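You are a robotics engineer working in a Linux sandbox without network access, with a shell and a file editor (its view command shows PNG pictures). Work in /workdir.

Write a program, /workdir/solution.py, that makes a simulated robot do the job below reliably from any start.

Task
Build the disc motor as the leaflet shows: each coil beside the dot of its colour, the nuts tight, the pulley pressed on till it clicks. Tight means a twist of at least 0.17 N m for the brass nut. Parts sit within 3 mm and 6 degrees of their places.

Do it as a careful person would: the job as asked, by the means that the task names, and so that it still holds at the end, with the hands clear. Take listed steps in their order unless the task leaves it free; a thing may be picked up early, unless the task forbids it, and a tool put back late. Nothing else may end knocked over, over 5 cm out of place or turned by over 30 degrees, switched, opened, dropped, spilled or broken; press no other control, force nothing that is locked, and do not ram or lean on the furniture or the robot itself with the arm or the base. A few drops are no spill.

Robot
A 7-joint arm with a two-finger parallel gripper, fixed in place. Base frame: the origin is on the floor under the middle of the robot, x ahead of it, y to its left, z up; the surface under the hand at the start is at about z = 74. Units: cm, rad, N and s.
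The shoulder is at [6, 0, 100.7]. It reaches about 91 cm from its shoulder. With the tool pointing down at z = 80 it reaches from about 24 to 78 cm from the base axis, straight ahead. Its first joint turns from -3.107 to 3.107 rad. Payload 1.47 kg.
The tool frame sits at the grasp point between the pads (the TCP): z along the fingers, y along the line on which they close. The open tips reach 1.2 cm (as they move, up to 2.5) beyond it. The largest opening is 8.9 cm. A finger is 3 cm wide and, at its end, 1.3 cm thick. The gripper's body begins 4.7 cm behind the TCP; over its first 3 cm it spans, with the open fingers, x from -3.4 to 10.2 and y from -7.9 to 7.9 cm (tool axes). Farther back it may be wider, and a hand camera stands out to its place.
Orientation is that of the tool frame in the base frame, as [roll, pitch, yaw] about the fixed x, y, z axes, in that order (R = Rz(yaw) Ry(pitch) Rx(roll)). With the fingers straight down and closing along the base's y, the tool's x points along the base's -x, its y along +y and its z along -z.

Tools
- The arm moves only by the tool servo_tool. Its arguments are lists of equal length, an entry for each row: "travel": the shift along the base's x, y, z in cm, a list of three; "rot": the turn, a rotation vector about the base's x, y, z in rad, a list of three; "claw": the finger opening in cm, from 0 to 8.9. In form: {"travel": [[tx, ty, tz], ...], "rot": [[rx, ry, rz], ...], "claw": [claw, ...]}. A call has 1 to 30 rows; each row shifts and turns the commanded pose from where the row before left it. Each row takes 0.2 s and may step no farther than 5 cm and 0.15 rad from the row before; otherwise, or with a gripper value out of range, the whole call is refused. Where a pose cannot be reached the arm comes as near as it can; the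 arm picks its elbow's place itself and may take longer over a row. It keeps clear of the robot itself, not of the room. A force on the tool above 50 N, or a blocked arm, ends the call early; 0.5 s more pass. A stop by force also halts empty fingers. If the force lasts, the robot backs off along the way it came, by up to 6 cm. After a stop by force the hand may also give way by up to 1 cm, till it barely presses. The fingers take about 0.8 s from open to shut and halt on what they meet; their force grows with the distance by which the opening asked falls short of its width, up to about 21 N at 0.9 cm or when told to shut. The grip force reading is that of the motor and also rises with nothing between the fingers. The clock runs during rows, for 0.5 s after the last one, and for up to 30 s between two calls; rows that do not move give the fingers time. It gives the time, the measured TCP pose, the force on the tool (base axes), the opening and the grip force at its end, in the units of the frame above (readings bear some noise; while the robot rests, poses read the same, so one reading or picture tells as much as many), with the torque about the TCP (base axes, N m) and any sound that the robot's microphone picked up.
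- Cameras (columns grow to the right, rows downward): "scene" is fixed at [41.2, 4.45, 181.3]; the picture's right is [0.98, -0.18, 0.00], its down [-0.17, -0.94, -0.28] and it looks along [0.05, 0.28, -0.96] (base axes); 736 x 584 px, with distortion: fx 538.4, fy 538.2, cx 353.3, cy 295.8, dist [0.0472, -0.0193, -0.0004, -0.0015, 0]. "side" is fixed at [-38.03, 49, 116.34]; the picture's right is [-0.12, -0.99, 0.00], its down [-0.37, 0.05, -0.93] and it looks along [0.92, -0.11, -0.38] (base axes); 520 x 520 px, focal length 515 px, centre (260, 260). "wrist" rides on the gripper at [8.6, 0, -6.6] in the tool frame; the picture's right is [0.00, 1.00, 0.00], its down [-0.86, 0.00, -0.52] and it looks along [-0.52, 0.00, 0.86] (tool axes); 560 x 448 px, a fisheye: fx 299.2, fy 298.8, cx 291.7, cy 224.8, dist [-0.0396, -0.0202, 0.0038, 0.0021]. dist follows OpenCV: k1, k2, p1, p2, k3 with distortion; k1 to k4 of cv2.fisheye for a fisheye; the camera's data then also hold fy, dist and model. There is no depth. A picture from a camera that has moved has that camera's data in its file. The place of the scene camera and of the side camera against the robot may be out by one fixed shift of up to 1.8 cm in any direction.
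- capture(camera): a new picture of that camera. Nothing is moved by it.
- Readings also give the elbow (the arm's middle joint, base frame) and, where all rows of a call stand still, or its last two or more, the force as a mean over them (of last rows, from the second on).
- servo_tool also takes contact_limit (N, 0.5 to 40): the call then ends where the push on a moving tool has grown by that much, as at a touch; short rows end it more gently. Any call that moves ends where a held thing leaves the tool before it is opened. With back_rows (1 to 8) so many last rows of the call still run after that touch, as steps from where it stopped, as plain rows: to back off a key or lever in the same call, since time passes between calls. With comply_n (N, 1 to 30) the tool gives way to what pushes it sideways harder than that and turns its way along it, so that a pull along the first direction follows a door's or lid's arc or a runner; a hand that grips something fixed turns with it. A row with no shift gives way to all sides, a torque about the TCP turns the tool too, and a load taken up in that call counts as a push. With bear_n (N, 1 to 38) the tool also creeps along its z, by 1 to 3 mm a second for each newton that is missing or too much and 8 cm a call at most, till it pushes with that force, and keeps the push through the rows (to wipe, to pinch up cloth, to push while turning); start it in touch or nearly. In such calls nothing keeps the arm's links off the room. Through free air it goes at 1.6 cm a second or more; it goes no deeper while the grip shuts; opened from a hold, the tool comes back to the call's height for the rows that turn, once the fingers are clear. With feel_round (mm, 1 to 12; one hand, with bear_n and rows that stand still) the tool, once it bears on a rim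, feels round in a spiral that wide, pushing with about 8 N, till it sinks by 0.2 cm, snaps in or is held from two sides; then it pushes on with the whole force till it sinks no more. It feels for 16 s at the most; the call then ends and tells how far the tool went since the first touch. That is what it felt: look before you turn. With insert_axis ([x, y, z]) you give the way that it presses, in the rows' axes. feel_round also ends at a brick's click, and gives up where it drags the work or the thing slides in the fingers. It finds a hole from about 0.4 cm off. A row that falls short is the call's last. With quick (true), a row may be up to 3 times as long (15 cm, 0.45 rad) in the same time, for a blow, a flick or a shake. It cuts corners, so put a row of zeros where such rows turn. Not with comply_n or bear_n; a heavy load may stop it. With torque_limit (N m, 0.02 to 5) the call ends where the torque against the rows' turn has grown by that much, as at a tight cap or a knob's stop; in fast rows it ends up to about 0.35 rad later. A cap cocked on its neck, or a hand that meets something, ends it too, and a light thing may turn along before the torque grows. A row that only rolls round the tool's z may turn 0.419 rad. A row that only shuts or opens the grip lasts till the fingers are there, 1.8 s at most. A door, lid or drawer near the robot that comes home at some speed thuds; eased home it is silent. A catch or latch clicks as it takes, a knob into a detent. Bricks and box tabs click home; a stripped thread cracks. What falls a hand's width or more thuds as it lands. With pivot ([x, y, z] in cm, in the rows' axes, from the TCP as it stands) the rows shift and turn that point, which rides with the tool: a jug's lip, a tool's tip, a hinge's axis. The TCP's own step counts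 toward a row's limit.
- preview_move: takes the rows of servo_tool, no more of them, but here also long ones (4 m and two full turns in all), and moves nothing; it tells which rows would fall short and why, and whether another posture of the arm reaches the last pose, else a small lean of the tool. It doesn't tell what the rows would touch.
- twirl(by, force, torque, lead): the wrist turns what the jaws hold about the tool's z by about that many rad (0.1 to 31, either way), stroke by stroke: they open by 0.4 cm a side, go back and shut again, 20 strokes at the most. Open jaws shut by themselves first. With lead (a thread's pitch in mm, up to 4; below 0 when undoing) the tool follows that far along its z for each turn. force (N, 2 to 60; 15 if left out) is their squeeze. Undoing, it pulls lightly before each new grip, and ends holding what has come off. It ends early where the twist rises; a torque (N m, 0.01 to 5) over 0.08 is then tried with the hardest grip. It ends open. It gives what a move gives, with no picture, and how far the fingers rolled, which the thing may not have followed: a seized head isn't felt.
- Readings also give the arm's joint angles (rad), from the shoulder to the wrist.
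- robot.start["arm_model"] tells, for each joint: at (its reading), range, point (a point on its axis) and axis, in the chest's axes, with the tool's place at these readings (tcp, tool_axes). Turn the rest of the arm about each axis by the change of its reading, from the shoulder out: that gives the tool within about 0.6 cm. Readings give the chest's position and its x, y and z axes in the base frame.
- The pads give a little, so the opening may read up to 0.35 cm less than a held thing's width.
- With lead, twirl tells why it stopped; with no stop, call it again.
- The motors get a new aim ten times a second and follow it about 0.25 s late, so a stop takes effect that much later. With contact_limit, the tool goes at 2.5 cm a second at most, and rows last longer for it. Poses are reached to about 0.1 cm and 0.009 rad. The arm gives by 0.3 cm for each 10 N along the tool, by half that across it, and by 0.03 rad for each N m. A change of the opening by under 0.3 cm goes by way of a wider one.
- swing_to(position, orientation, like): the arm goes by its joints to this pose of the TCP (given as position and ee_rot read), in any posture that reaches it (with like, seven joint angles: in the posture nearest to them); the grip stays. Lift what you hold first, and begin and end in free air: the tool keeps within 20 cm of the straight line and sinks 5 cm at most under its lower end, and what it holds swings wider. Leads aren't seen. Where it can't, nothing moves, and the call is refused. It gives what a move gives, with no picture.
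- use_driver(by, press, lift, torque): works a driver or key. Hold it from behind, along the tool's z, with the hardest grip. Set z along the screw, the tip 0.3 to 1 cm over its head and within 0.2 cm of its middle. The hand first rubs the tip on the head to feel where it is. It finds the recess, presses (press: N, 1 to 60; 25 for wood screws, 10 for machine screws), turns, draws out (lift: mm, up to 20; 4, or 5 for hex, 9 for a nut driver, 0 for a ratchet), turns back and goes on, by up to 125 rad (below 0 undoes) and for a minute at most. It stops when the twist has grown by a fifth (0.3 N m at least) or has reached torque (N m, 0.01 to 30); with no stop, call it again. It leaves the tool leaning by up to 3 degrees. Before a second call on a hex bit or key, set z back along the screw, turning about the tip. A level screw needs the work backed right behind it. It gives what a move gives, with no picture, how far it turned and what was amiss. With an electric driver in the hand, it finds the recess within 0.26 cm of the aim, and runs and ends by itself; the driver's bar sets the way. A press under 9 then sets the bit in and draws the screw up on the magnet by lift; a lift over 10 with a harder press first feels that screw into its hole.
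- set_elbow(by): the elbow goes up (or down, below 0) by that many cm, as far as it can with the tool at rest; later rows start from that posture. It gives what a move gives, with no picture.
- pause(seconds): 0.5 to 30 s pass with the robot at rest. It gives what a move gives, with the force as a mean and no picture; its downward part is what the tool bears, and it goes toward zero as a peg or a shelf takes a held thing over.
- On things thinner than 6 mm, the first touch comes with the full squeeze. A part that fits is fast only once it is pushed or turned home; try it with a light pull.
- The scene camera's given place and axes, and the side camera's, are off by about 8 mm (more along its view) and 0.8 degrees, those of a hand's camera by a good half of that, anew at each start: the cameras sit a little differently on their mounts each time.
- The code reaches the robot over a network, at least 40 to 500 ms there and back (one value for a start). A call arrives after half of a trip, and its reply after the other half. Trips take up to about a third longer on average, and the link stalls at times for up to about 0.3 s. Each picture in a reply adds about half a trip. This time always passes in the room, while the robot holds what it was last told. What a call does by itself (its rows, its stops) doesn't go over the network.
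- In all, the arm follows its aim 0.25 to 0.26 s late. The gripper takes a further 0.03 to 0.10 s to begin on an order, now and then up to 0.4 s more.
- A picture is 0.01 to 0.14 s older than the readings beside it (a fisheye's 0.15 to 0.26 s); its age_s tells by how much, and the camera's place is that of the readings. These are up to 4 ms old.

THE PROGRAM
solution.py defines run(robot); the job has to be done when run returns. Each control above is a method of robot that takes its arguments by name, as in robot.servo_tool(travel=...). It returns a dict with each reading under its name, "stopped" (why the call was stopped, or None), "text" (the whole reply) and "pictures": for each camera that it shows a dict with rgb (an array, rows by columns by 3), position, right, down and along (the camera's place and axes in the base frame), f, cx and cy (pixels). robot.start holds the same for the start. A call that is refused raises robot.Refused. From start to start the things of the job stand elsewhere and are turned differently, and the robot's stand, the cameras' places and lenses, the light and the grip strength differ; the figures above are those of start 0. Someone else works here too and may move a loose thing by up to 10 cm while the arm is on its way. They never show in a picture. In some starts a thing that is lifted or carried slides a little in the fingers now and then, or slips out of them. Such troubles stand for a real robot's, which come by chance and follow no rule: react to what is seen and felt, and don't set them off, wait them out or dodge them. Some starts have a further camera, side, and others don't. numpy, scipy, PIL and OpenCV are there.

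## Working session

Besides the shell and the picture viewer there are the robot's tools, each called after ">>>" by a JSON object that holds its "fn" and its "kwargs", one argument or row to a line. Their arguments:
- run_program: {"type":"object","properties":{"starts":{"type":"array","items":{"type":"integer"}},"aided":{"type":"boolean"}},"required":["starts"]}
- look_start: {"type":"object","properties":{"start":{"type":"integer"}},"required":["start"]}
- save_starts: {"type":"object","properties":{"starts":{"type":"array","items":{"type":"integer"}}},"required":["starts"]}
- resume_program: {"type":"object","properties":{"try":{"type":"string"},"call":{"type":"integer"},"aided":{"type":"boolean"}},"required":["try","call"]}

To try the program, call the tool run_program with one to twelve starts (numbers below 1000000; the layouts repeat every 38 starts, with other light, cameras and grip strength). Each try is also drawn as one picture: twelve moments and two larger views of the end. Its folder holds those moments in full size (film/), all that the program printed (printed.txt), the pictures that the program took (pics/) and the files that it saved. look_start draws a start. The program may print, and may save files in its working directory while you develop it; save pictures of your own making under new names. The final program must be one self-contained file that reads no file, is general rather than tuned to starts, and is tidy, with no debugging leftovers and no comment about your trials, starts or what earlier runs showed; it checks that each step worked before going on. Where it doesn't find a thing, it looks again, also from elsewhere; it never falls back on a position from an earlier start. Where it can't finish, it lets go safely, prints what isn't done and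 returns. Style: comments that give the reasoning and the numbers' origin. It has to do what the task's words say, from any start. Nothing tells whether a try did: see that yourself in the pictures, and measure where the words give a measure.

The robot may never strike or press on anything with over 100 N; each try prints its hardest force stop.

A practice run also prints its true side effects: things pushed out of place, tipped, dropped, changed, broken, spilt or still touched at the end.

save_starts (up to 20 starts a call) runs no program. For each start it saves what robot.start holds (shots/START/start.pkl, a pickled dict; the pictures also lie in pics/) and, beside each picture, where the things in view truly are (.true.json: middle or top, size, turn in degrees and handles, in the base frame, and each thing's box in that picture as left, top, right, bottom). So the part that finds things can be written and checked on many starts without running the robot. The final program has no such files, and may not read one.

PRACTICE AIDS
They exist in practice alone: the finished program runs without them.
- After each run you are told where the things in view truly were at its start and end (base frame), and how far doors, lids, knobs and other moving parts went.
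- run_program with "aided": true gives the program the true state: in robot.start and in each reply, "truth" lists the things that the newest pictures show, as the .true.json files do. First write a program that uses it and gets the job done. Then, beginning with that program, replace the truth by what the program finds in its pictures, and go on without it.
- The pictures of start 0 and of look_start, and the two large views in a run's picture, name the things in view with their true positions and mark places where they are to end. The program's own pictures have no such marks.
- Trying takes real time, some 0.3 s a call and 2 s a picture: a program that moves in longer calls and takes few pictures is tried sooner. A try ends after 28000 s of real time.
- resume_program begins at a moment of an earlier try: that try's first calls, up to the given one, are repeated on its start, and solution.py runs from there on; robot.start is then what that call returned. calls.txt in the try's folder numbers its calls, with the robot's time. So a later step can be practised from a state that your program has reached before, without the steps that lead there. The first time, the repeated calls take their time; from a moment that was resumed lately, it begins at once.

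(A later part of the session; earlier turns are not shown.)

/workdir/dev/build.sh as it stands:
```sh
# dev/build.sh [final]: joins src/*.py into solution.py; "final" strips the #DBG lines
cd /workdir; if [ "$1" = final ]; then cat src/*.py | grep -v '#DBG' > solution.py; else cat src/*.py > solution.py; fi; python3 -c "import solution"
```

```bash
cd /workdir && cat src/c_vision2.py src/d_arm.py
```

```text
# Spans of redness, blueness and brightness against the mat. Neutral grey has a redness near 0.11.
TONES = {
    'red': ((0.45, 9), (-0.4, 0.15), (-9, 9)),
    'yellow': ((-0.05, 0.5), (-9, -0.25), (-9, 9)),
    'blue': ((-9, 0.2), (0.17, 9), (-9, 9)),
    'green': ((-9, -0.05), (-9, -0.15), (-9, 9)),
    'brass': ((0.07, 0.45), (-0.8, 0), (-0.5, 9)),
    'grey': ((0.045, 0.25), (-0.13, 0.08), (-9, 9)),
    'black': ((-0.15, 0.3), (-0.2, 0.2), (-9, -0.4)),
    'teal': ((-0.6, -0.07), (-0.12, 0.12), (-9, 9)),
    'cream': ((0.08, 0.35), (-0.4, -0.06), (-0.2, 9)),
    'paper': ((0.07, 0.3), (-0.25, 0.02), (-0.1, 9)),
    'mat': ((-0.05, 0.05), (-0.05, 0.05), (-0.7, 9)),
}
COLOURS = ('red', 'yellow', 'blue')

# kind: tone and height of its broadest face, grid for the search, turn after which it looks alike
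FACES = {
    'stator': ('grey', DECK, 0.6, 0), 'rack': ('cream', 1.15, 0.5, TAU / 2),
    'leaflet': ('paper', 2.5, 1.0, TAU), 'plate': ('teal', 0.4, 0.6, TAU / 3),
    'rotor': ('grey', 0.7, 0.5, 0), 'coil': (None, 2.4, 0.25, 0), 'pulley': ('red', 1.6, 0.25, 0),
    'nut': ('brass', 1.95, 0.25, 0), 'bearing': ('grey', 1.2, 0.25, 0),
    'sleeve': ('black', 5.2, 0.2, 0), 'shaft': ('grey', 8.2, 0.2, 0),
}
# Edge scores that count as the real thing: about two thirds of what each gives in a clear view.
CONVINCING = {'stator': 0.3, 'rack': 0.4, 'leaflet': 0.3, 'plate': 0.22, 'rotor': 0.35, 'coil': 0.45,
              'pulley': 0.35, 'nut': 0.36, 'bearing': 0.27, 'sleeve': 0.33, 'shaft': 0.18}


def mat_tint(views):
    """The mat fills much of the views and is less red than floor, paper and metal."""
    values = np.vstack([tints(view.rgb[::4, ::4])[view.free[::4, ::4] > 0] for view in views])
    values = values[values[:, 2] > np.median(values[:, 2]) - 0.3, :2]
    mat = np.median(values[values[:, 0] < np.percentile(values[:, 0], 35)], 0)
    for _ in range(3):
        mat = np.median(values[np.abs(values - mat).max(1) < 0.04], 0)
    return mat


def tone_share(tone, views, points):
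    """For each point, the share of the views in which it has this tone; steep views count most."""
    low, high = np.transpose(TONES[tone])
    share, total = 0.0, 0.02
    for view in views:
        pixels = view.project(points)
        values = sample(view.tints, pixels)
        steepness = (view.eye - points)[..., 2] / np.linalg.norm(view.eye - points, axis=-1)
        weight = sample(view.free, pixels) * steepness ** 3
        share = share + weight * ((values > low) & (values < high)).all(-1)
        total = total + weight
    return (share / total).astype(np.float32)


def patch(thing, centre, radius, z):
    """Points on a small level circle of the thing."""
    return apply(thing.pose, np.array([[centre[0] + x, centre[1] + y, z]
                                       for x, y in around(radius, range(0, 360, 30))]))


def best_views(thing, views, count=4):
    middle = apply(thing.pose, [[0, 0, min(thing.shape.height, 5) / 2]])
    showing = [view for view in views if sample(view.free, view.project(middle))[0] > 0.5]
    return sorted(showing, key=lambda view: np.linalg.norm(view.eye - middle))[:count]


def blobs(kind, tone, views, centre, span, count):
    """Likely poses near centre: where the kind's outline is filled by its tone, and the rim isn't."""
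    _, height, step, period = FACES[kind]
    shape = SHAPES[kind]

    def grid(half):
        axis = np.arange(-int(half / step), int(half / step) + 1) * step
        return np.stack(np.meshgrid(axis, axis, [0]), -1)[:, :, 0]

    places, near = grid(span) + centre, grid(shape.radius + 2)
    heights = (0.4, height / 2, height) if kind == 'sleeve' else (height,)
    share = np.prod([tone_share(tone, views, places + z * UP) for z in heights], 0)
    turns = np.arange(0, period, 1.5 / shape.radius) if period else [0]
    x, y, r = shape.solids[np.abs(shape.solids[:, 4] - height) < 0.3, :3].T[:, :, None, None]
    responses = []
    for turn in turns:
        own = apply(make_pose(turn=-turn * UP), near)
        out = (np.hypot(own[..., 0] - x, own[..., 1] - y) - r).min(0)
        inside, rim = out < 0, (out > 0.3) & (out < 0.3 + 3 * step)
        responses.append(cv2.filter2D(share, -1, inside / inside.sum() - 0.8 * rim / rim.sum()))
        if kind == 'leaflet':  # it is set up to be read from the robot's side
            responses[-1] *= places @ heading(turn + TAU / 4) > 0.6 * np.hypot(places[..., 0], places[..., 1])
    best = np.max(responses, 0)
    poses = []
    while len(poses) < count and best.max() > 0.15:
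        at = np.unravel_index(best.argmax(), best.shape)
        poses.append(make_pose(places[at], turns[np.argmax([r[at] for r in responses])] * UP))
        best[np.linalg.norm(places - places[at], axis=2) < np.clip(shape.radius, 1.5, 8)] = 0
    return poses


def settle(thing, views, others, span):
    """Search within span of the thing's supposed place, fit it there and return its edge score."""
    turned = bool(FACES[thing.kind][3]) or thing.kind == 'stator'
    slide(thing, views, others, span, max(0.1, span / 8))
    if turned:
        spin(thing, views, others, np.linspace(-1.2, 1.2, 13) / thing.shape.radius)
    return fit(thing, views, others, LEVEL_AND_YAW if turned else LEVEL)


def find_stator(views, table):
    """The stator, roughly: a grey disc, turned so that its green terminal block is in place."""
    found = []
    for pose in blobs('stator', 'grey', views, table * UP, 100, 4):
        stator = Thing('stator', pose)
        turns = np.arange(0, TAU, 0.05)
        block = np.array([[x, y, 2.8] for x in np.linspace(-2, 2, 9) for y in (-7.4, -8.0, -8.6)])
        points = np.array([apply(nudged(pose, [0, 0, 0, 0, 0, turn]), block) for turn in turns])
        green = tone_share('green', views, points).mean(1)
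        stator.pose = nudged(pose, [0, 0, 0, 0, 0, np.angle((green ** 3 * np.exp(1j * turns)).sum())])
        showing = best_views(stator, views, 1)
        if showing:
            slide(stator, showing, (), 2.5, 0.25)
            spin(stator, showing, (), np.linspace(-0.3, 0.3, 21))
            score = settle(stator, showing, (), 1.0)
            found.append((score + green.max(), stator))
    return max(found, key=lambda f: f[0])[1] if found else None


def find(kind, colour, views, centre, span, count, others):
    """Up to count things of this kind that stand near centre, apart from the others; best first."""
    poses = blobs(kind, colour or FACES[kind][0], views, centre, span, count + 10)
    if kind == 'shaft':  # its sides mirror the mat, so its holes in the rack are tried as well
        poses += [make_pose(apply(rack.pose, [x, 0, 0.1])) for rack in others if rack.kind == 'rack'
                  for x in RACK_HOLES]
    candidates = []
    for pose in poses:
        thing = Thing(kind, pose, colour)
        showing = best_views(thing, views)
        if showing and np.hypot(*thing.position[:2]) < 105 and not overlaps(thing, others):
            thing.score = settle(thing, showing, others, 3 * FACES[kind][2])
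            candidates.append(thing)
    found = []
    for thing in sorted(candidates, key=lambda thing: -thing.score):
        if thing.score > CONVINCING[kind] and not overlaps(thing, [*others, *found]):
            found.append(thing)
    log('find', kind, colour, [round(t.score, 2) for t in found], [round(t.score, 2) for t in candidates if t not in found and t.score > 0.15])  #DBG
    return found[:count]


def overlaps(thing, others):
    """Whether the thing's middle lies within something else; only the shaft belongs in the rack."""
    for other in others:
        if other is not thing and (thing.kind, other.kind) != ('shaft', 'rack'):
            x, y, r = other.shape.solids[:, :3].T
            middle = other.local(thing.position)
            if (np.hypot(middle[0] - x, middle[1] - y) < r + 0.5).any():
                return True
    return False


# ---------------------------------------------------------------- the arm

# An aim is the array [x, y, z, yaw, tilt]. yaw is the side of the hand on which the camera
# stands; a tilt above 0 swings the fingers up toward that side. The fingers always close level.

# Link lengths, from the robot's arm_model.
SHOULDER = np.array([6.0, 0.0, 100.7])
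UPPER_ARM, FOREARM, WRIST_OFFSET, HAND_LENGTH = 29.77, 35.12, 7.6, 24.68
STRETCH = UPPER_ARM + FOREARM - 0.9  # kept in hand, as a straight elbow steers badly
ROLL_LIMIT = 2.85                    # the last joint ends at 3.1 rad
OPEN = 8.9

# Palm, camera and wrist as x, y and z spans in the tool frame.
BODY = [((-3.8, 3.8), (-6.6, 6.6), (-16, -5.2)), ((3, 10.3), (-2.6, 2.6), (-13, -4.7)),
        ((-7, 7), (-6, 6), (-30, -12))]


class Trouble(Exception):
    """A step didn't work out; the bench has to be looked over before the next try."""


def bearing_of(point):
    return np.arctan2(point[1] - SHOULDER[1], point[0] - SHOULDER[0])


def range_of(point):
    return np.hypot(point[0] - SHOULDER[0], point[1] - SHOULDER[1])


def polar_aim(bearing, distance, z, yaw, tilt):
    return np.array([*(SHOULDER + distance * heading(bearing))[:2], z, yaw, tilt])


def hand_pose(aim):
    pose = make_pose(aim[:3])
    pose[:3, :3] = Rotation.from_euler('xyz', [np.pi, -aim[4], aim[3]]).as_matrix()
    return pose


def raised(aim, by):
    return aim + [0, 0, by, 0, 0]


def wrist_distance(aim):
    """From the shoulder to the wrist joint, with the wrist's offset turned toward the shoulder."""
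    axis = hand_pose(aim)[:3, 2]
    flange = aim[:3] - HAND_LENGTH * axis - SHOULDER
    along = flange @ axis
    return np.hypot(along, np.linalg.norm(flange - along * axis) - WRIST_OFFSET)


def reachable(aim):
    return 17 < wrist_distance(aim) < STRETCH


def within_reach(aim):
    """The aim, drawn in toward the shoulder as far as needed."""
    while wrist_distance(aim) > STRETCH + 0.3 and range_of(aim) > 30:
        aim = polar_aim(bearing_of(aim), range_of(aim) - 0.3, *aim[2:])
    return aim


def upright_posture(aim):
    """Joint angles with the elbow straight above the line to the hand, which leaves the last
    joint its whole range. The two constants are the bends built into upper arm and forearm."""
    bearing, axis = bearing_of(aim), hand_pose(aim)[:3, 2]
    pitch = np.arctan2(axis @ heading(bearing), -axis[2])
    out = range_of(aim) - HAND_LENGTH * np.sin(pitch) - WRIST_OFFSET * np.cos(pitch)
    up = aim[2] - SHOULDER[2] + HAND_LENGTH * np.cos(pitch) - WRIST_OFFSET * np.sin(pitch)
    span = np.clip(np.hypot(out, up), 10, STRETCH)
    elbow = np.arccos((span ** 2 - UPPER_ARM ** 2 - FOREARM ** 2) / (2 * UPPER_ARM * FOREARM))
    upper = np.arctan2(out, up) - np.arccos((UPPER_ARM ** 2 + span ** 2 - FOREARM ** 2) / (2 * UPPER_ARM * span))
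    second, fourth = upper - 0.1773, elbow + 0.1773 + 0.2226
    return [bearing, second, 0.0, fourth, 0.0, np.pi - pitch - second - fourth, bearing - aim[3]]


def path(start, end, step):
    """Aims from start to end, on an arc round the shoulder, no more than step or 0.14 rad apart."""
    a, b = ([bearing_of(aim), range_of(aim), *aim[2:]] for aim in (start, end))
    length = np.linalg.norm([(b[0] - a[0]) * max(a[1], b[1]), b[1] - a[1], b[2] - a[2]])
    count = int(max(length / step, np.hypot(b[3] - a[3], b[4] - a[4]) / 0.14)) + 1
    return [polar_aim(*values) for values in np.linspace(a, b, count + 1)[1:]]


def clearance(aim, boxes, points):
    """The least distance from the points to boxes that ride on the hand; below 0 in overlap."""
    hand = hand_pose(aim)
    local = ((points - hand[:3, 3]) @ hand[:3, :3]).astype(np.float32)
    local = local[(np.abs(local[:, :2]) < 15).all(1) & (local[:, 2] < 12)]
    boxes = np.array(boxes, np.float32)
    out = np.maximum(boxes[:, None, :, 0] - local, local - boxes[:, None, :, 1])
    return (np.linalg.norm(np.maximum(out, 0), axis=2) + np.minimum(out.max(2), 0)).min(initial=5)


class Arm:
    """Keeps the commanded aim, as servo_tool takes only steps from the last one."""

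    def __init__(self, robot):
        self.robot = robot
        self.claw = OPEN
        self.mount, self.mat = MOUNT, None
        self.aim = None
        self.note(robot.start)

    def note(self, reply):
        self.reply, self.gap = reply, reply['finger_gap']
        self.hand = make_pose(reply['position'])
        self.hand[:3, :3] = Rotation.from_euler('xyz', reply['ee_rot']).as_matrix()
        if self.aim is not None: log('   ', reply['clock'], self.hand[:3, 3], 'e', self.hand[:3, 3] - self.aim[:3], (Rotation.from_matrix(self.hand[:3, :3] @ hand_pose(self.aim)[:3, :3].T).as_rotvec() * 100).round(1), 'F', np.array(reply['force']), 'g', self.gap, 'q', np.array(reply['joint angles'])[[2, 6]], (reply['stopped'] or '')[:110], reply.get('heard', ''))  #DBG
        return reply

    def catch_up(self):
        """After a call that ended early or steered itself, the aim is where the hand now is."""
        yaw = self.aim[3] + wrap(yaw_of(self.hand) - self.aim[3])
        self.aim = np.array([*self.hand[:3, 3], yaw, self.aim[4]])

    def swing(self, aim):
        """Go to the aim by the joints. This also sets the posture and wipes out summed errors."""
        orientation = Rotation.from_matrix(hand_pose(aim)[:3, :3]).as_euler('xyz')
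        reply = self.robot.swing_to(position=aim[:3].tolist(), orientation=orientation.tolist(),
                                    like=[float(angle) for angle in upright_posture(aim)])
        self.aim = aim
        self.note(reply)

    def rows(self, aims, **options):
        """Run through the aims, one row each; tells why that ended early, if it did."""
        for first in range(0, len(aims), 30):
            poses = [hand_pose(aim) for aim in (self.aim, *aims[first:first + 30])]
            pairs = list(zip(poses, poses[1:]))
            reply = self.robot.servo_tool(
                travel=[(b[:3, 3] - a[:3, 3]).tolist() for a, b in pairs],
                rot=[Rotation.from_matrix(b[:3, :3] @ a[:3, :3].T).as_rotvec().tolist() for a, b in pairs],
                claw=[self.claw] * len(pairs), **options)
            self.aim = aims[first + len(pairs) - 1]
            if self.note(reply)['stopped']:
                self.catch_up()
                return reply['stopped']
        return None

    def move(self, *aims, step=3.0, **options):
        starts = (self.aim, *aims)
        return self.rows([aim for a, b in zip(starts, aims) for aim in path(a, b, step)], **options)

    def grip(self, opening):
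        self.claw = opening
        self.rows([self.aim])

    def look(self):
        """A picture lags the readings by up to 0.26 s, so the arm has to come to rest first."""
        self.note(self.robot.pause(seconds=0.5))
        picture = self.robot.capture(camera='wrist')['pictures']['wrist']
        view = View(picture, self.hand[:3, 3], self.gap, self.mount)
        if self.mat is not None:
            view.set_mat(self.mat)
        self.looks = getattr(self, 'looks', 0) + 1; log('look', self.looks)  #DBG
        job = self.job; pickle.dump(dict(pic={k: v for k, v in picture.items() if k != 'rgb'}, tcp=self.hand[:3, 3], gap=self.gap, mount=self.mount, mat=self.mat, things=[(t.kind, t.pose, t.colour) for t in job.things()], held=job.held and (job.held.kind, job.grasp, job.held.colour)), DUMP); DUMP.flush()  #DBG
        return view
```

```bash
cd /workdir && cat src/e_job.py
```

```text
# ---------------------------------------------------------------- the job

# kind: width where it is gripped, height of the finger tips above its foot. The heights keep the
# tips off whatever stands round the part's seat.
GRIPS = {'bearing': (2.8, 0.65), 'coil': (3.2, 1.35), 'shaft': (1.2, 6.1), 'rotor': (2.8, 1.0),
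         'sleeve': (1.6, 3.2), 'plate': (4.0, 0.6), 'nut': (2.5, 0.9), 'pulley': (3.4, 0.3)}
TILTS = (0, 0.2, 0.35, 0.5, 0.65, 0.8)
ROLLS = np.linspace(-ROLL_LIMIT, ROLL_LIMIT, 39)
STROKE, PITCH, THREAD = 5.4, 0.1, 8.3  # one turn of the wrist; the studs' pitch; where a nut bites


class Seat:
    """A part's place on the stator; entry is the height at which its foot first meets anything."""

    def __init__(self, name, kind, place, height, entry):
        self.name, self.kind, self.entry = name, kind, entry
        self.pose = make_pose([*place, height])
        self.colour = self.part = None


def leaflet_steps():
    """The seats in the leaflet's order. Heights are above the stator's foot."""
    middle, shaft_top, stud_top = (0, 0), 10.1, 9.0
    return [Seat('lower bearing', 'bearing', middle, DECK, 2.35),
            *[Seat('coil', 'coil', pole, DECK, 4.3) for pole in POLES],
            Seat('shaft', 'shaft', middle, 1.9, 3.0),
            Seat('rotor', 'rotor', middle, 4.45, shaft_top),
            *[Seat('sleeve', 'sleeve', stud, DECK, stud_top) for stud in STUDS],
            Seat('bearing plate', 'plate', middle, 7.0, shaft_top),
            Seat('upper bearing', 'bearing', middle, 7.4, shaft_top),
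            *[Seat('nut', 'nut', stud, 7.7, stud_top) for stud in STUDS],
            Seat('pulley', 'pulley', middle, 8.9, shaft_top)]


def grasp_aim(thing, yaw, tilt):
    """A tilted finger pinches with its lowest corner, so the part's axis is put close to that."""
    width, height = GRIPS[thing.kind]
    ahead = max(0.4, 1.5 - 2.2 * tilt)
    corner = thing.position - ahead * heading(yaw) + max(0.3, height - ahead * np.tan(tilt)) * UP
    if thing.kind == 'plate':
        corner[2] = thing.position[2] + height
    return aim_with([-1.5, 0, finger_tip(width)], corner, yaw, tilt)


def aim_with(tool_point, point, yaw, tilt):
    """The aim that brings a point of the hand to a point of the room."""
    return np.array([*(point - hand_pose([0, 0, 0, yaw, tilt])[:3, :3] @ tool_point), yaw, tilt])


class Job:
    def __init__(self, robot):
        self.arm = Arm(robot)
        self.arm.job = self  #DBG
        self.seats = leaflet_steps()
        self.stator = None
        self.fixtures, self.loose = [], []
        self.held = self.grasp = None  # the part in the hand, and its pose in the hand's frame
        self.bench = None              # an outline that is known to lie on the bench
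        # The scene camera is pointed at the work, which tells where to look.
        scene = robot.start['pictures']['scene']
        eye, along = np.array(scene['position']), np.array(scene['along'])
        self.middle = bearing_of(eye + along * (74 - eye[2]) / along[2])

    @property
    def table(self):
        return self.stator.position[2]

    def built(self):
        for seat in self.seats:
            if seat.part:
                seat.part.pose = self.stator.pose @ seat.pose
        return [seat.part for seat in self.seats if seat.part]

    def things(self):
        return [self.stator, *self.built(), *self.fixtures, *self.loose] if self.stator else []

    def obstacles(self, *but):
        return np.vstack([thing.skin for thing in self.things() if thing not in but] + [np.zeros((1, 3))])

    # ------------------------------------------------------------ moving about

    def travel(self, goal):
        """Up, across and down, as low as what stands on the way allows."""
        arm, points = self.arm, self.obstacles()
        boxes = finger_boxes(max(arm.claw, arm.gap)) + BODY
        if self.held:
            skin = apply(self.grasp, self.held.shape.skin)
            boxes.append(np.transpose([skin.min(0), skin.max(0)]))
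        for z in np.arange(min(arm.aim[2], goal[2]), 106, 0.75):
            first, last = (within_reach(raised(aim, max(0, z - aim[2]))) for aim in (arm.aim, goal))
            way = path(first, last, 1.5)
            ends = min(clearance(aim, boxes, points) for aim in (first, last))
            if ends > 1.0 and all(clearance(aim, boxes, points) > 1.0 for aim in way):
                break
        log('travel', goal, 'z', z)  #DBG
        # The servo cuts corners by what it covers in its 0.25 s lag, so they get a row of rest.
        aims = path(arm.aim, first, 2.0) + [first] + path(first, last, 3.5) + [last] + path(last, goal, 1.5)
        stopped = arm.rows(aims)
        if stopped:
            raise Trouble(f'the arm was stopped on its way: {stopped}')

    # ------------------------------------------------------------ looking over the bench

    def fan(self, shift=0.0):
        """Views straight down from two arcs; the fingers hide different strips in each."""
        arm = self.arm
        bearings = self.middle + shift + np.radians(np.linspace(-75, 75, 11))
        if bearing_of(arm.hand[:3, 3]) > self.middle:
            bearings = bearings[::-1]
        # 0.543 rad is the camera's own slant, and 103 cm keeps the hand above the leaflet.
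        aims = [polar_aim(b, (60, 38)[i % 2], 103, b, 0.543) for i, b in enumerate(bearings)]
        arm.claw = OPEN
        if arm.aim is None:
            arm.robot.servo_tool(travel=[[0, 0, max(0, 106 - arm.hand[2, 3]) / 8]] * 8,
                                 rot=[[0, 0, 0]] * 8, claw=[OPEN] * 8)
        else:
            arm.move(within_reach(raised(arm.aim, max(0, 103 - arm.aim[2]))))
        arm.swing(aims[0])
        views = [arm.look()]
        for aim in aims[1:]:
            arm.move(aim, step=4.5)
            views.append(arm.look())
        return views

    def first_look(self, shift):
        """Find the stator, calibrate the camera on it and read its dots."""
        arm = self.arm
        views = self.fan(shift)
        arm.mat = mat_tint(views)
        for view in views:
            view.set_mat(arm.mat)
        stator = find_stator(views, 74)
        if stator is None or settle(stator, best_views(stator, views, 1), (), 1) < 0.2:
            raise Trouble('the stator was not found')
        bearing, close = bearing_of(stator.position), []
        # Different rolls and tilts tell the camera's offsets apart from the stator's place.
        for roll, tilt in ((0, 0.6), (1.0, 0.35), (2.2, 0), (0, 0), (-1.0, 0.35), (-2.2, 0)):
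            aim = within_reach(aim_with([0, 0, 15], stator.position + DECK * UP, bearing + roll, tilt))
            aim[2] = max(aim[2], stator.position[2] + 17)
            if not close:
                arm.move(raised(aim, 103 - aim[2]), step=4.5)
            arm.move(aim)
            close.append(arm.look())
        mount = calibrate(stator, close + best_views(stator, views, 3))
        log('mount', (np.linalg.inv(MOUNT) @ mount)[:3, 3], stator.position, np.degrees(yaw_of(stator.pose)), [round(scores(stator, [v])[0], 2) for v in close])  #DBG
        if min(scores(stator, [view])[0] for view in close) < CONVINCING['stator']:
            raise Trouble('the views of the stator disagree')
        for view in views:
            view.set_mount(mount)
        for seat, dot in zip([seat for seat in self.seats if seat.kind == 'coil'], DOTS):
            points = patch(stator, dot, 0.25, DECK)
            seat.colour = max(COLOURS, key=lambda colour: tone_share(colour, close, points).mean())
        log([seat.colour for seat in self.seats if seat.colour])  #DBG
        if any(sum(seat.colour == colour for seat in self.seats) != 2 for colour in COLOURS):
            raise Trouble('the dots could not be read')
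        arm.mount, self.stator = mount, stator
        return views

    def survey(self, attempt=0):
        """List afresh all that stands on the bench. Later attempts look from other places."""
        shift = (0, 0.13, -0.13, 0.4, -0.4)[attempt % 5]
        if self.stator is None:
            views = self.first_look(shift)
        else:
            views = self.fan(shift)
            if settle(self.stator, best_views(self.stator, views), self.built(), 1) < 0.2:
                self.stator = find_stator(views, self.table) or self.stator
                settle(self.stator, best_views(self.stator, views), self.built(), 1)
        centre = polar_aim(self.middle, 35, self.table, 0, 0)[:3]
        self.loose = []
        for kind in ('leaflet', 'rack'):
            if all(thing.kind != kind for thing in self.fixtures):
                self.fixtures += find(kind, None, views, centre, 85, 1, [self.stator])
        wanted = [(seat.kind, seat.colour) for seat in self.seats if not seat.part]
        # The most telling shapes go first, so that they can't be taken for the plainer ones.
        for kind in ('plate', 'rotor', 'coil', 'pulley', 'nut', 'bearing', 'sleeve', 'shaft'):
            for colour in (None, *COLOURS):
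                if (kind, colour) in wanted:
                    self.loose += find(kind, colour, views, centre, 85, wanted.count((kind, colour)), self.things())
        for t in self.things(): log('  ', t.kind, t.colour or '', t.position, range_of(t.position), np.degrees(yaw_of(t.pose)))  #DBG
        if self.bench is None:
            self.bench = cv2.convexHull(np.float32([t.position[:2] for t in (self.stator, *self.loose)]))

    def check_stator(self, view):
        before = self.stator.pose
        others = [*self.things(), *([self.held] if self.held else [])]
        score = fit(self.stator, [view], others, LEVEL_AND_YAW)
        if score < CONVINCING['stator']:
            score = settle(self.stator, [view], others, 1.5)
        log('stator', score, self.stator.position - before[:3, 3], np.degrees(wrap(yaw_of(self.stator.pose) - yaw_of(before))))  #DBG
        if score < 0.2:
            self.stator.pose = before
            raise Trouble('the stator is not where it was')

    # ------------------------------------------------------------ picking up and setting down

    def plan_grasp(self, thing, tilts):
        """The yaw, tilt and opening with the most room round the hand; upright if possible."""
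        width = GRIPS[thing.kind][0]
        points, plans = self.obstacles(thing), []
        for tilt in tilts:
            for roll in ROLLS:
                aim = grasp_aim(thing, bearing_of(thing.position) + roll, tilt)
                if reachable(aim) and reachable(raised(aim, 4)):
                    for spare in (1.4, 0.7):
                        room = clearance(aim, finger_boxes(width + spare) + BODY, points)
                        merit = 4 * min(room, 0.4) + min(room, 1.5) + 0.4 * spare - 0.1 * abs(roll)
                        plans.append((merit - (1.5 + tilt) * (tilt > 0), room, aim[3], tilt, width + spare))
        log('plan', thing.kind, np.array(max(plans, default=[0])))  #DBG
        return max(plans)[2:] if plans else None

    def hover(self, thing, yaw, tilt, opening):
        """Look at the thing from just above its grasp, as it may have been moved meanwhile."""
        arm = self.arm
        aim = grasp_aim(thing, yaw, tilt)
        above = within_reach(raised(aim, thing.shape.height - GRIPS[thing.kind][1] + 1.8))
        arm.claw = max(opening, min(arm.claw, opening + 1))
        self.travel(above)
        arm.claw = opening
        arm.swing(above)
        before = thing.position.copy()
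        score = settle(thing, [arm.look()], self.things(), 0.8)
        log('hover', thing.kind, score, thing.position - before)  #DBG
        if score < CONVINCING[thing.kind]:
            raise Trouble(f'the {thing.kind} is not where it was')

    def pick(self, thing, tilts=TILTS):
        arm = self.arm
        log('PICK', thing.kind, thing.colour, thing.position)  #DBG
        plan = self.plan_grasp(thing, tilts)
        if plan is None:
            raise Trouble(f'the {thing.kind} is out of reach')
        self.hover(thing, *plan)
        aim = grasp_aim(thing, *plan[:2])
        over = raised(aim, thing.shape.height - GRIPS[thing.kind][1] + 0.8)
        if arm.move(over, aim, step=0.45, contact_limit=5):
            raise Trouble(f'the fingers met something on the way down to the {thing.kind}')
        arm.grip(0)
        if abs(arm.gap - GRIPS[thing.kind][0]) > 0.35:
            arm.grip(plan[2])
            raise Trouble(f'the fingers missed the {thing.kind}')
        self.loose.remove(thing)
        view = arm.look()
        before = thing.pose
        score = fit(thing, [view], self.things(), LEVEL_AND_YAW if thing.kind == 'plate' else LEVEL)
        self.held, self.grasp = thing, np.linalg.inv(view.hand) @ thing.pose
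        log('gripped', score, thing.position - before[:3, 3], 'in hand', self.grasp[:3, 3])  #DBG
        g = self.grasp; self.check_held(view); self.grasp = g  #DBG

    def check_held(self, view):
        """Measure how the part sits now: it can slide along the pads and pitch between them."""
        thing, (across, closing, along) = self.held, view.hand[:3, :3].T
        if self.arm.gap < GRIPS[thing.kind][0] - 0.6:
            raise Trouble(f'the {thing.kind} slipped out of the fingers')
        thing.pose = view.hand @ self.grasp
        known = scores(thing, [view])[0]
        freedoms = [[*0.2 * across, 0, 0, 0], [*0.2 * along, 0, 0, 0], [*0.03 * closing, 0, 0, 0],
                    [0, 0, 0, *0.05 * closing], [0, 0, 0, *0.05 * (thing.kind == 'plate') * UP]]
        score = fit(thing, [view], self.things(), freedoms)
        grasp = np.linalg.inv(view.hand) @ thing.pose
        log('held', thing.kind, known, score, grasp[:3, 3] - self.grasp[:3, 3], np.degrees(Rotation.from_matrix(grasp[:3, :3] @ self.grasp[:3, :3].T).as_rotvec()))  #DBG
        if score > known + 0.1:
            self.grasp = grasp
        thing.pose = view.hand @ self.grasp

    def aim_for(self, position, yaw):
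        """The aim that holds the part upright with its foot at position."""
        axis = self.grasp[:3, 2]
        return aim_with(self.grasp[:3, 3], position, yaw, np.arctan2(axis[0], -axis[2]))

    def foot_height(self):
        return (self.arm.hand @ self.grasp)[2, 3]

    def release(self, spare=0.7):
        """Open a little, and rise until the tips are above the part."""
        arm, thing = self.arm, self.held
        thing.pose = arm.hand @ self.grasp
        arm.grip(arm.gap + spare)
        self.held = None
        arm.move(raised(arm.aim, thing.shape.height - GRIPS[thing.kind][1] + 2.0), step=1.0)
        return thing

    def free_spot(self, thing, keep_off=()):
        """The nearest place on the bench, in easy reach, with room for the thing and the fingers."""
        points = np.vstack([self.obstacles(thing), *keep_off])[:, :2]
        spots = np.array([polar_aim(self.middle + b, r, self.table, 0, 0)[:3]
                          for b in np.arange(-1.4, 1.4, 0.03) for r in range(40, 65, 2)])
        spots = spots[[cv2.pointPolygonTest(self.bench, spot[:2].tolist(), True) > 1 for spot in spots]]
        room = cKDTree(points).query(spots[:, :2])[0] - thing.shape.radius
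        merit = np.minimum(room, 3 if thing.kind == 'plate' else 7) - 0.1 * np.linalg.norm(spots - thing.position, axis=1)
        return spots[merit.argmax()]

    def plan_drop(self, position, yaws):
        """Of these yaws, the one that leaves the most room when the fingers open at position."""
        points, boxes = self.obstacles(), finger_boxes(self.arm.gap + 0.7) + BODY
        plans = []
        for yaw in yaws:
            aim = self.aim_for(position, yaw)
            if reachable(aim) and reachable(raised(aim, 8)):
                room = clearance(aim, boxes, points)
                turn = abs(yaw - bearing_of(position) - self.arm.aim[3] + bearing_of(self.arm.aim))
                plans.append((min(room, 1.0) - 0.03 * turn, room, yaw))
        log('plan_drop', np.array(max(plans, default=[0])))  #DBG
        return max(plans)[1:] if plans else (-1, yaws[len(yaws) // 2])

    def set_down(self, keep_off=()):
        arm, thing = self.arm, self.held
        spot = self.free_spot(thing, keep_off)
        log('SET DOWN', thing.kind, spot)  #DBG
        _, yaw = self.plan_drop(spot, bearing_of(spot) + ROLLS)
        self.travel(self.aim_for(spot + 1.2 * UP, yaw))
        self.check_held(arm.look())
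        arm.move(self.aim_for(spot + 0.5 * UP, yaw), self.aim_for(spot - 0.4 * UP, yaw), step=0.2, contact_limit=3)
        self.release(1.0)
        thing.pose = make_pose([*thing.position[:2], self.table], yaw_of(thing.pose) * UP)
        self.loose.append(thing)

    def hook_nearer(self, plate):
        """Draw in a plate whose boss is out of reach, with the shut tips in its nearest window."""
        arm, tip = self.arm, [-1.5, 0, finger_tip(0)]
        yaw, tilt = bearing_of(plate.position), 0.85

        def at_window(rise):
            window = min(apply(plate.pose, [(*p, 0) for p in WINDOWS]), key=range_of)
            return aim_with(tip, window + rise * UP, yaw, tilt)

        arm.claw = 0
        self.travel(within_reach(at_window(2.5)))
        if settle(plate, [arm.look()], self.things(), 0.8) < CONVINCING['plate']:
            raise Trouble('the plate is not where it was')
        arm.move(at_window(1.0), at_window(-0.2), step=0.2, contact_limit=3)
        pull = range_of(plate.position) - 80
        arm.move(polar_aim(bearing_of(arm.aim), range_of(arm.aim) - pull, *arm.aim[2:]), step=0.5)
        arm.move(raised(arm.aim, 5))
        plate.pose = make_pose(-(pull - 0.8) * heading(yaw)) @ plate.pose
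        view = arm.look()
        spin(plate, [view], self.things(), np.linspace(-0.5, 0.5, 11))
        if settle(plate, [view], self.things(), 2) < CONVINCING['plate']:
            raise Trouble('the plate did not follow the fingers')

    # ------------------------------------------------------------ the stator

    def bring_stator_within_reach(self):
        """Nuts need the hand upright over each stud. If one is too far, slide the stator nearer."""
        def farthest(shift):
            return max(range_of(stud + shift) for stud in apply(self.stator.pose, [(*p, 0) for p in STUDS]))

        arm = self.arm
        while farthest(0) > 69.5:  # the upright hand reaches 70 cm at the height where sleeves enter
            start = self.stator.position.copy()
            shifts = [next((d * way for d in np.arange(1, 20, 0.5) if farthest(d * way) < 68.5), None)
                      for way in map(heading, bearing_of(start) + np.pi + np.linspace(-0.8, 0.8, 9))]
            others = [*self.fixtures, *self.loose]

            def room(shift, thing):
                track = np.linspace(start, start + shift, 9)[1:, :2]
                return cKDTree(thing.skin[:, :2]).query(track)[0].min() - self.stator.shape.radius

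            shift = max((s for s in shifts if s is not None), key=lambda s: sum(
                min(room(s, t) - 2, 0) * (1 if t in self.loose else 3) for t in others) - 0.3 * np.linalg.norm(s))
            log('PULL', shift, [(t.kind, round(room(shift, t), 1)) for t in others if room(shift, t) < 4])  #DBG
            for thing in [t for t in self.loose if room(shift, t) < 1.0]:
                self.pick(thing)
                self.set_down([self.stator.skin + shift])
            # Pulled by its leading pole, the stator follows without turning much.
            def pole_aim():
                pole = max(apply(self.stator.pose, [(*p, 2.6) for p in POLES]), key=lambda p: p @ shift)
                across = np.arctan2(*(pole - self.stator.position)[1::-1]) + TAU / 4
                yaw = bearing_of(pole) + wrap(across - bearing_of(pole), np.pi)
                return aim_with([0, 0, finger_tip(1.4)], pole, yaw, 0)

            arm.claw = 2.8
            self.travel(raised(pole_aim(), 4))
            self.check_stator(arm.look())
            if arm.move(raised(pole_aim(), 2.5), pole_aim(), step=0.45, contact_limit=5):
                raise Trouble('the fingers met something on the way down to the pole')
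            arm.grip(0)
            arm.move(arm.aim + [*shift, 0, 0], step=0.6)
            arm.grip(2.8)
            arm.move(raised(arm.aim, 9))
            self.stator.pose = make_pose(shift) @ self.stator.pose
            view = arm.look()
            slide(self.stator, [view], (), 2, 0.2)
            spin(self.stator, [view], (), np.linspace(-0.4, 0.4, 27))
            if settle(self.stator, [view], (), 1.5) < CONVINCING['stator']:
                raise Trouble('the stator did not follow the fingers')

    # ------------------------------------------------------------ fitting parts

    def seat_position(self, seat, height):
        return apply(self.stator.pose, [*seat.pose[:2, 3], height])

    def yaws_for(self, seat):
        bearing = bearing_of(self.seat_position(seat, 0))
        if seat.kind == 'nut':  # wound up, ready for the first stroke
            return np.array([bearing + STROKE / 2])
        if seat.kind == 'plate':  # one of the three ways in which its holes meet the studs
            twist = yaw_of(hand_pose(self.arm.aim) @ self.grasp) - self.arm.aim[3]
            rolls = wrap(yaw_of(self.stator.pose) - twist + np.arange(3) * TAU / 3 - bearing)
            return bearing + rolls[np.abs(rolls) < ROLL_LIMIT - 0.1]
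        return bearing + ROLLS

    def take(self, seat):
        """Get the part for this seat into the hand, in a grasp that can put it there."""
        choice = [t for t in self.loose if (t.kind, t.colour) == (seat.kind, seat.colour)]
        if not choice:
            raise Trouble(f'no {seat.kind} was found')
        thing = min(choice, key=lambda t: np.linalg.norm(t.position - self.stator.position))
        if thing.kind == 'plate' and self.plan_grasp(thing, TILTS) is None:
            self.hook_nearer(thing)
        self.pick(thing)
        if self.arm.aim[4] > 0:
            # Tall parts leave room for a tilted hand at their seats, and stand poorly on the bench.
            room, _ = self.plan_drop(self.seat_position(seat, seat.pose[2, 3]), self.yaws_for(seat))
            if seat.kind not in ('shaft', 'sleeve') or room < 0.3:
                self.set_down()
                self.pick(thing, (0,))

    def line_up(self, seat, yaw):
        """Measure part and stator in one picture, then bring the part just over its entry."""
        view = self.arm.look()
        self.check_held(view)
        self.check_stator(view)
        if seat.kind == 'plate':
            yaws = self.yaws_for(seat)
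            yaw = yaws[np.abs(yaws - yaw).argmin()]
        return yaw

    def lower(self, seat, yaw, height, force):
        """Lower the part until it meets that force; tells how far it stands above height."""
        first = min(seat.entry + 0.3, self.foot_height() - self.table)
        self.arm.move(self.aim_for(self.seat_position(seat, first), yaw),
                      self.aim_for(self.seat_position(seat, height - 0.45), yaw), step=0.3, contact_limit=force)
        log('lowered', self.foot_height() - self.table - height)  #DBG
        return self.foot_height() - self.table - height

    def feel_in(self, seat, height):
        arm = self.arm
        arm.rows([arm.aim] * 2, bear_n=10, feel_round=4, insert_axis=[0, 0, -1])
        arm.catch_up()
        log('felt', self.foot_height() - self.table - height, arm.reply['text'][:300])  #DBG
        return self.foot_height() - self.table - height

    def screw_on(self):
        """Spin the nut down in long strokes of the wrist, then let twirl tighten it."""
        arm = self.arm
        start, width = arm.aim.copy(), arm.gap
        sink = PITCH * STROKE / TAU
        for stroke in range(14):
            if stroke:
                arm.grip(width + 0.9)
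                arm.rows(list(np.linspace(arm.aim, [*arm.aim[:3], *start[3:]], 14)[1:]))
                arm.grip(0)
                if abs(arm.gap - width) > 0.3:
                    raise Trouble('the nut was lost while it was turned')
            low = raised(arm.aim, -sink)
            if arm.rows([low, *np.linspace(low, low - [0, 0, 0, STROKE, 0], 14)[1:]], torque_limit=0.1):
                break
        # 0.24 N m leaves a margin over the 0.17 asked for.
        for _ in range(3):
            reply = arm.note(arm.robot.twirl(by=1.0, lead=10 * PITCH, torque=0.24))
            arm.catch_up()
            log('twirl', reply['text'][:200].replace('\n', ' '), reply['wrist_torque'])  #DBG
            if 'torque asked' in (reply['stopped'] or ''):
                return
        raise Trouble('the nut did not get tight')

    def fit_part(self, seat):
        arm, height = self.arm, seat.pose[2, 3]
        log('SEAT', seat.name, seat.colour)  #DBG
        self.take(seat)
        _, yaw = self.plan_drop(self.seat_position(seat, height), self.yaws_for(seat))
        self.travel(self.aim_for(self.seat_position(seat, seat.entry + 1.2), yaw))
        if seat.kind == 'nut':
            arm.swing(arm.aim)
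        yaw = self.line_up(seat, yaw)
        if seat.kind == 'nut':
            if self.lower(seat, yaw, THREAD, 4) > 0.3 and self.feel_in(seat, THREAD) > 0.3:
                raise Trouble('the nut did not go over its stud')
            self.screw_on()
        else:
            force = 14 if seat.kind == 'pulley' else 8
            if self.lower(seat, yaw, height, force) > 0.3 and self.feel_in(seat, height) > 0.3:
                raise Trouble(f'the {seat.name} did not go home')
        seat.part = self.release()
        self.verify(seat)

    def verify(self, seat):
        view = self.arm.look()
        self.check_stator(view)
        part = Thing(seat.kind, self.stator.pose @ seat.pose)
        others = [thing for thing in self.things() if thing is not seat.part]
        known = scores(part, [view], others)[0]
        score = fit(part, [view], others, np.diag([0.2, 0.2, 0.2, 0.02, 0.02, 0.05]))
        log('VERIFY', seat.name, known, score, part.position - seat.part.position, np.degrees(part.pose[:2, 2]))  #DBG

    def recover(self):
        arm = self.arm
        if self.held and arm.gap < GRIPS[self.held.kind][0] - 0.6:
            self.held = None
        if self.held:
            self.set_down()

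    def build(self):
        """Work through the leaflet. After trouble, put down what is held and look everything over."""
        troubles, surveyed = 0, False
        while True:
            todo = [seat for seat in self.seats if not seat.part]
            if not todo:
                return
            try:
                if not surveyed:
                    self.recover()
                    self.survey(troubles)
                    surveyed = True
                if len(todo) == len(self.seats):
                    self.bring_stator_within_reach()
                self.fit_part(todo[0])
                troubles = 0
            except (Trouble, self.arm.robot.Refused) as trouble:
                print(f'{todo[0].name}: {trouble}')
                log('TROUBLE', trouble, 'at', self.arm.reply['clock'])  #DBG
                troubles, surveyed = troubles + 1, False
                if troubles > 2:
                    return

    def withdraw(self):
        arm = self.arm
        arm.move(within_reach(raised(arm.aim, max(0, 100 - arm.aim[2]))))


def run(robot):
    global LOG, DUMP; LOG = open('log.txt', 'w'); DUMP = open('looks.pkl', 'wb'); t0 = time.time()  #DBG
    job = Job(robot)
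    job.build()
    job.withdraw()
    job.arm.look(); log('real', time.time() - t0)  #DBG
    left = [seat.name for seat in job.seats if not seat.part]
    print('Not done: ' + ', '.join(left) if left else 'The motor is built.')
```

```bash
cd /workdir && bash dev/build.sh
```

```text
(no output)
```

>>> {"fn": "run_program", "kwargs": {
  "starts": [0,18,25]
}}

```text
start 0: the program ran to its end; ended at 781 s after 426 calls; force stops 1, the hardest at 56 N; side effects: none; picture: runs/011_start0/film.png
truly, at the start (base frame, cm): stator plate middle [43.4, 30.1, 78.5], turned 138.0 degrees; red pole coil middle [30.1, 24.2, 75.2], turned 144.0 degrees; yellow pole coil middle [17.2, 34.6, 75.2], turned -85.0 degrees; blue pole coil middle [13.8, 53.8, 75.2], turned 131.0 degrees; red pole coil middle [36.9, 43.8, 75.2], turned -67.0 degrees; yellow pole coil middle [22.2, 43.1, 75.2], turned -129.0 degrees; blue pole coil middle [11.7, 45.5, 75.2], turned -49.0 degrees; ball bearing middle [25.7, 47.6, 74.6], turned -57.0 degrees; ball bearing middle [39.7, 70.2, 74.6], turned 21.0 degrees; motor shaft middle [43.3, 48.6, 78.2], turned -45.0 degrees; rotor disc middle [52.8, 6.4, 75.0], turned -50.0 degrees; spacer sleeve middle [60.8, 36.8, 76.6], turned 150.0 degrees; spacer sleeve middle [55.3, 37.9, 76.6], turned -70.0 degrees; spacer sleeve middle [37.3, 59.5, 76.6], turned 110.0 degrees; bearing plate middle [68.4, 18.0, 74.6], turned 43.0 degrees; brass nut middle [62.6, 0.0, 75.0], turned -31.0 degrees
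truly, at the end (base frame, cm): stator plate middle [43.4, 30.1, 78.5], turned 138.0 degrees; red pole coil middle [40.2, 33.1, 77.0], turned 33.0 degrees; yellow pole coil middle [47.6, 31.5, 77.0], turned -51.0 degrees; blue pole coil middle [44.3, 34.4, 77.0], turned -143.0 degrees; red pole coil middle [46.7, 27.3, 77.0], turned -154.0 degrees; yellow pole coil middle [39.3, 28.8, 77.0], turned -148.0 degrees; blue pole coil middle [42.5, 25.9, 77.0], turned -140.0 degrees; ball bearing middle [43.4, 30.1, 76.4], turned -83.0 degrees; ball bearing middle [43.4, 30.2, 82.0], turned -10.0 degrees; motor shaft middle [43.4, 30.1, 80.0], turned -56.0 degrees; rotor disc middle [43.4, 30.2, 79.6], turned -16.0 degrees; spacer sleeve middle [51.3, 28.5, 78.4], turned 97.0 degrees; spacer sleeve middle [38.1, 24.2, 78.4], turned -62.0 degrees; spacer sleeve middle [41.0, 37.7, 78.4], turned -19.0 degrees; bearing plate middle [42.8, 32.1, 81.6], turned 19.0 degrees; brass nut middle [38.1, 24.2, 82.7], turned 141.0 degrees
nut: the nut is not where it was
nut: the nut is not where it was
nut: the nut is not where it was
Not done: nut, nut, pulley

start 18: the program ran to its end; ended at 1243 s after 608 calls; force stops 1, the hardest at 50 N; side effects: none; picture: runs/011_start18/film.png
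truly, at the start (base frame, cm): stator plate middle [59.3, 38.7, 78.5], turned 38.0 degrees; red pole coil middle [41.7, 28.5, 75.2], turned -1.0 degrees; yellow pole coil middle [33.1, 46.6, 75.2], turned -152.0 degrees; blue pole coil middle [24.9, 43.3, 75.2], turned 105.0 degrees; red pole coil middle [45.8, 49.2, 75.2], turned -37.0 degrees; yellow pole coil middle [43.8, 54.8, 75.2], turned 136.0 degrees; blue pole coil middle [17.1, 53.8, 75.2], turned -108.0 degrees; ball bearing middle [31.0, 54.0, 74.6], turned -138.0 degrees; ball bearing middle [50.6, 26.2, 74.6], turned -77.0 degrees; motor shaft middle [50.4, 55.7, 78.2], turned -45.0 degrees; rotor disc middle [62.7, 14.9, 75.0], turned -52.0 degrees; spacer sleeve middle [18.8, 48.6, 76.6], turned -121.0 degrees; spacer sleeve middle [39.8, 58.8, 76.6], turned 25.0 degrees; spacer sleeve middle [56.6, 55.2, 76.6], turned -28.0 degrees; bearing plate middle [81.1, 26.9, 74.6], turned 144.0 degrees; brass nut middle [70.2, 5.3, 75.0], turned 82.0 degrees
truly, at the end (base frame, cm): stator plate middle [53.7, 38.6, 78.5], turned 46.0 degrees; red pole coil middle [50.6, 35.5, 77.0], turned 41.0 degrees; yellow pole coil middle [54.9, 34.4, 77.0], turned 166.0 degrees; blue pole coil middle [49.4, 39.7, 77.0], turned 106.0 degrees; red pole coil middle [56.8, 41.8, 77.0], turned -126.0 degrees; yellow pole coil middle [52.4, 42.8, 77.0], turned 80.0 degrees; blue pole coil middle [58.0, 37.5, 77.0], turned -108.0 degrees; ball bearing middle [53.7, 38.7, 82.0], turned -163.0 degrees; ball bearing middle [53.7, 38.7, 76.4], turned -68.0 degrees; motor shaft middle [53.7, 38.7, 80.0], turned -58.0 degrees; rotor disc middle [53.7, 38.7, 79.6], turned -29.0 degrees; spacer sleeve middle [61.4, 40.8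, 78.4], turned -178.0 degrees; spacer sleeve middle [51.7, 30.9, 78.4], turned 28.0 degrees; spacer sleeve middle [48.0, 44.2, 78.4], turned 48.0 degrees; bearing plate middle [53.2, 36.7, 81.6], turned 166.0 degrees; brass nut middle [47.9, 44.2, 82.7], turned -103.0 degrees
lower bearing: the stator did not follow the fingers
lower bearing: it found no way there; nothing moved
nut: the nut is not where it was
nut: it found no way there; nothing moved
pulley: the pulley is not where it was
pulley: it found no way there; nothing moved
The motor is built.

start 25: the program ran to its end; ended at 561 s after 318 calls; force stops 0; side effects: none; picture: runs/011_start25/film.png
truly, at the start (base frame, cm): stator plate middle [56.0, 27.9, 78.5], turned -41.0 degrees; red pole coil middle [36.9, 33.6, 75.2], turned -54.0 degrees; yellow pole coil middle [30.3, 36.7, 75.2], turned 144.0 degrees; blue pole coil middle [27.6, 44.7, 75.2], turned 32.0 degrees; red pole coil middle [39.4, 38.8, 75.2], turned -58.0 degrees; yellow pole coil middle [35.5, 43.1, 75.2], turned 63.0 degrees; blue pole coil middle [42.6, 54.2, 75.2], turned 154.0 degrees; ball bearing middle [45.8, 46.2, 74.6], turned -177.0 degrees; ball bearing middle [62.9, 39.9, 74.6], turned 115.0 degrees; motor shaft middle [53.9, 52.2, 78.2], turned -45.0 degrees; rotor disc middle [71.0, 11.8, 75.0], turned -46.0 degrees; spacer sleeve middle [39.7, 62.9, 76.6], turned 128.0 degrees; spacer sleeve middle [45.1, 35.5, 76.6], turned -162.0 degrees; spacer sleeve middle [48.6, 50.6, 76.6], turned -31.0 degrees; bearing plate middle [91.7, 18.1, 74.6], turned -33.0 degrees; brass nut middle [76.7, 5.0, 75.0], turned -22.0 degrees
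truly, at the end (base frame, cm): stator plate middle [56.1, 28.1, 78.5], turned -40.0 degrees; red pole coil middle [52.8, 31.0, 77.0], turned -112.0 degrees; yellow pole coil middle [52.1, 26.6, 77.0], turned 15.0 degrees; blue pole coil middle [55.4, 23.7, 77.0], turned -40.0 degrees; red pole coil middle [59.5, 25.3, 77.0], turned -49.0 degrees; yellow pole coil middle [60.2, 29.6, 77.0], turned 53.0 degrees; blue pole coil middle [56.9, 32.4, 77.0], turned 123.0 degrees; ball bearing middle [45.8, 46.2, 74.6], turned -177.0 degrees; ball bearing middle [56.2, 28.1, 76.4], turned 110.0 degrees; motor shaft middle [56.2, 28.1, 80.0], turned -63.0 degrees; rotor disc middle [56.2, 28.1, 79.6], turned -27.0 degrees; spacer sleeve middle [42.2, 56.3, 74.8], turned 149.0 degrees; spacer sleeve middle [61.3, 34.2, 78.4], turned -172.0 degrees; spacer sleeve middle [48.2, 29.4, 78.4], turned -87.0 degrees; bearing plate middle [91.7, 18.1, 74.6], turned -33.0 degrees; brass nut middle [76.7, 5.0, 75.0], turned -22.0 degrees
sleeve: the arm was stopped on its way: stopped in row 15: the held thing left the tool; the commanded pose is now the measured one
sleeve: it found no way there; nothing moved
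sleeve: it found no way there; nothing moved
Not done: sleeve, bearing plate, upper bearing, nut, nut, nut, pulley
```

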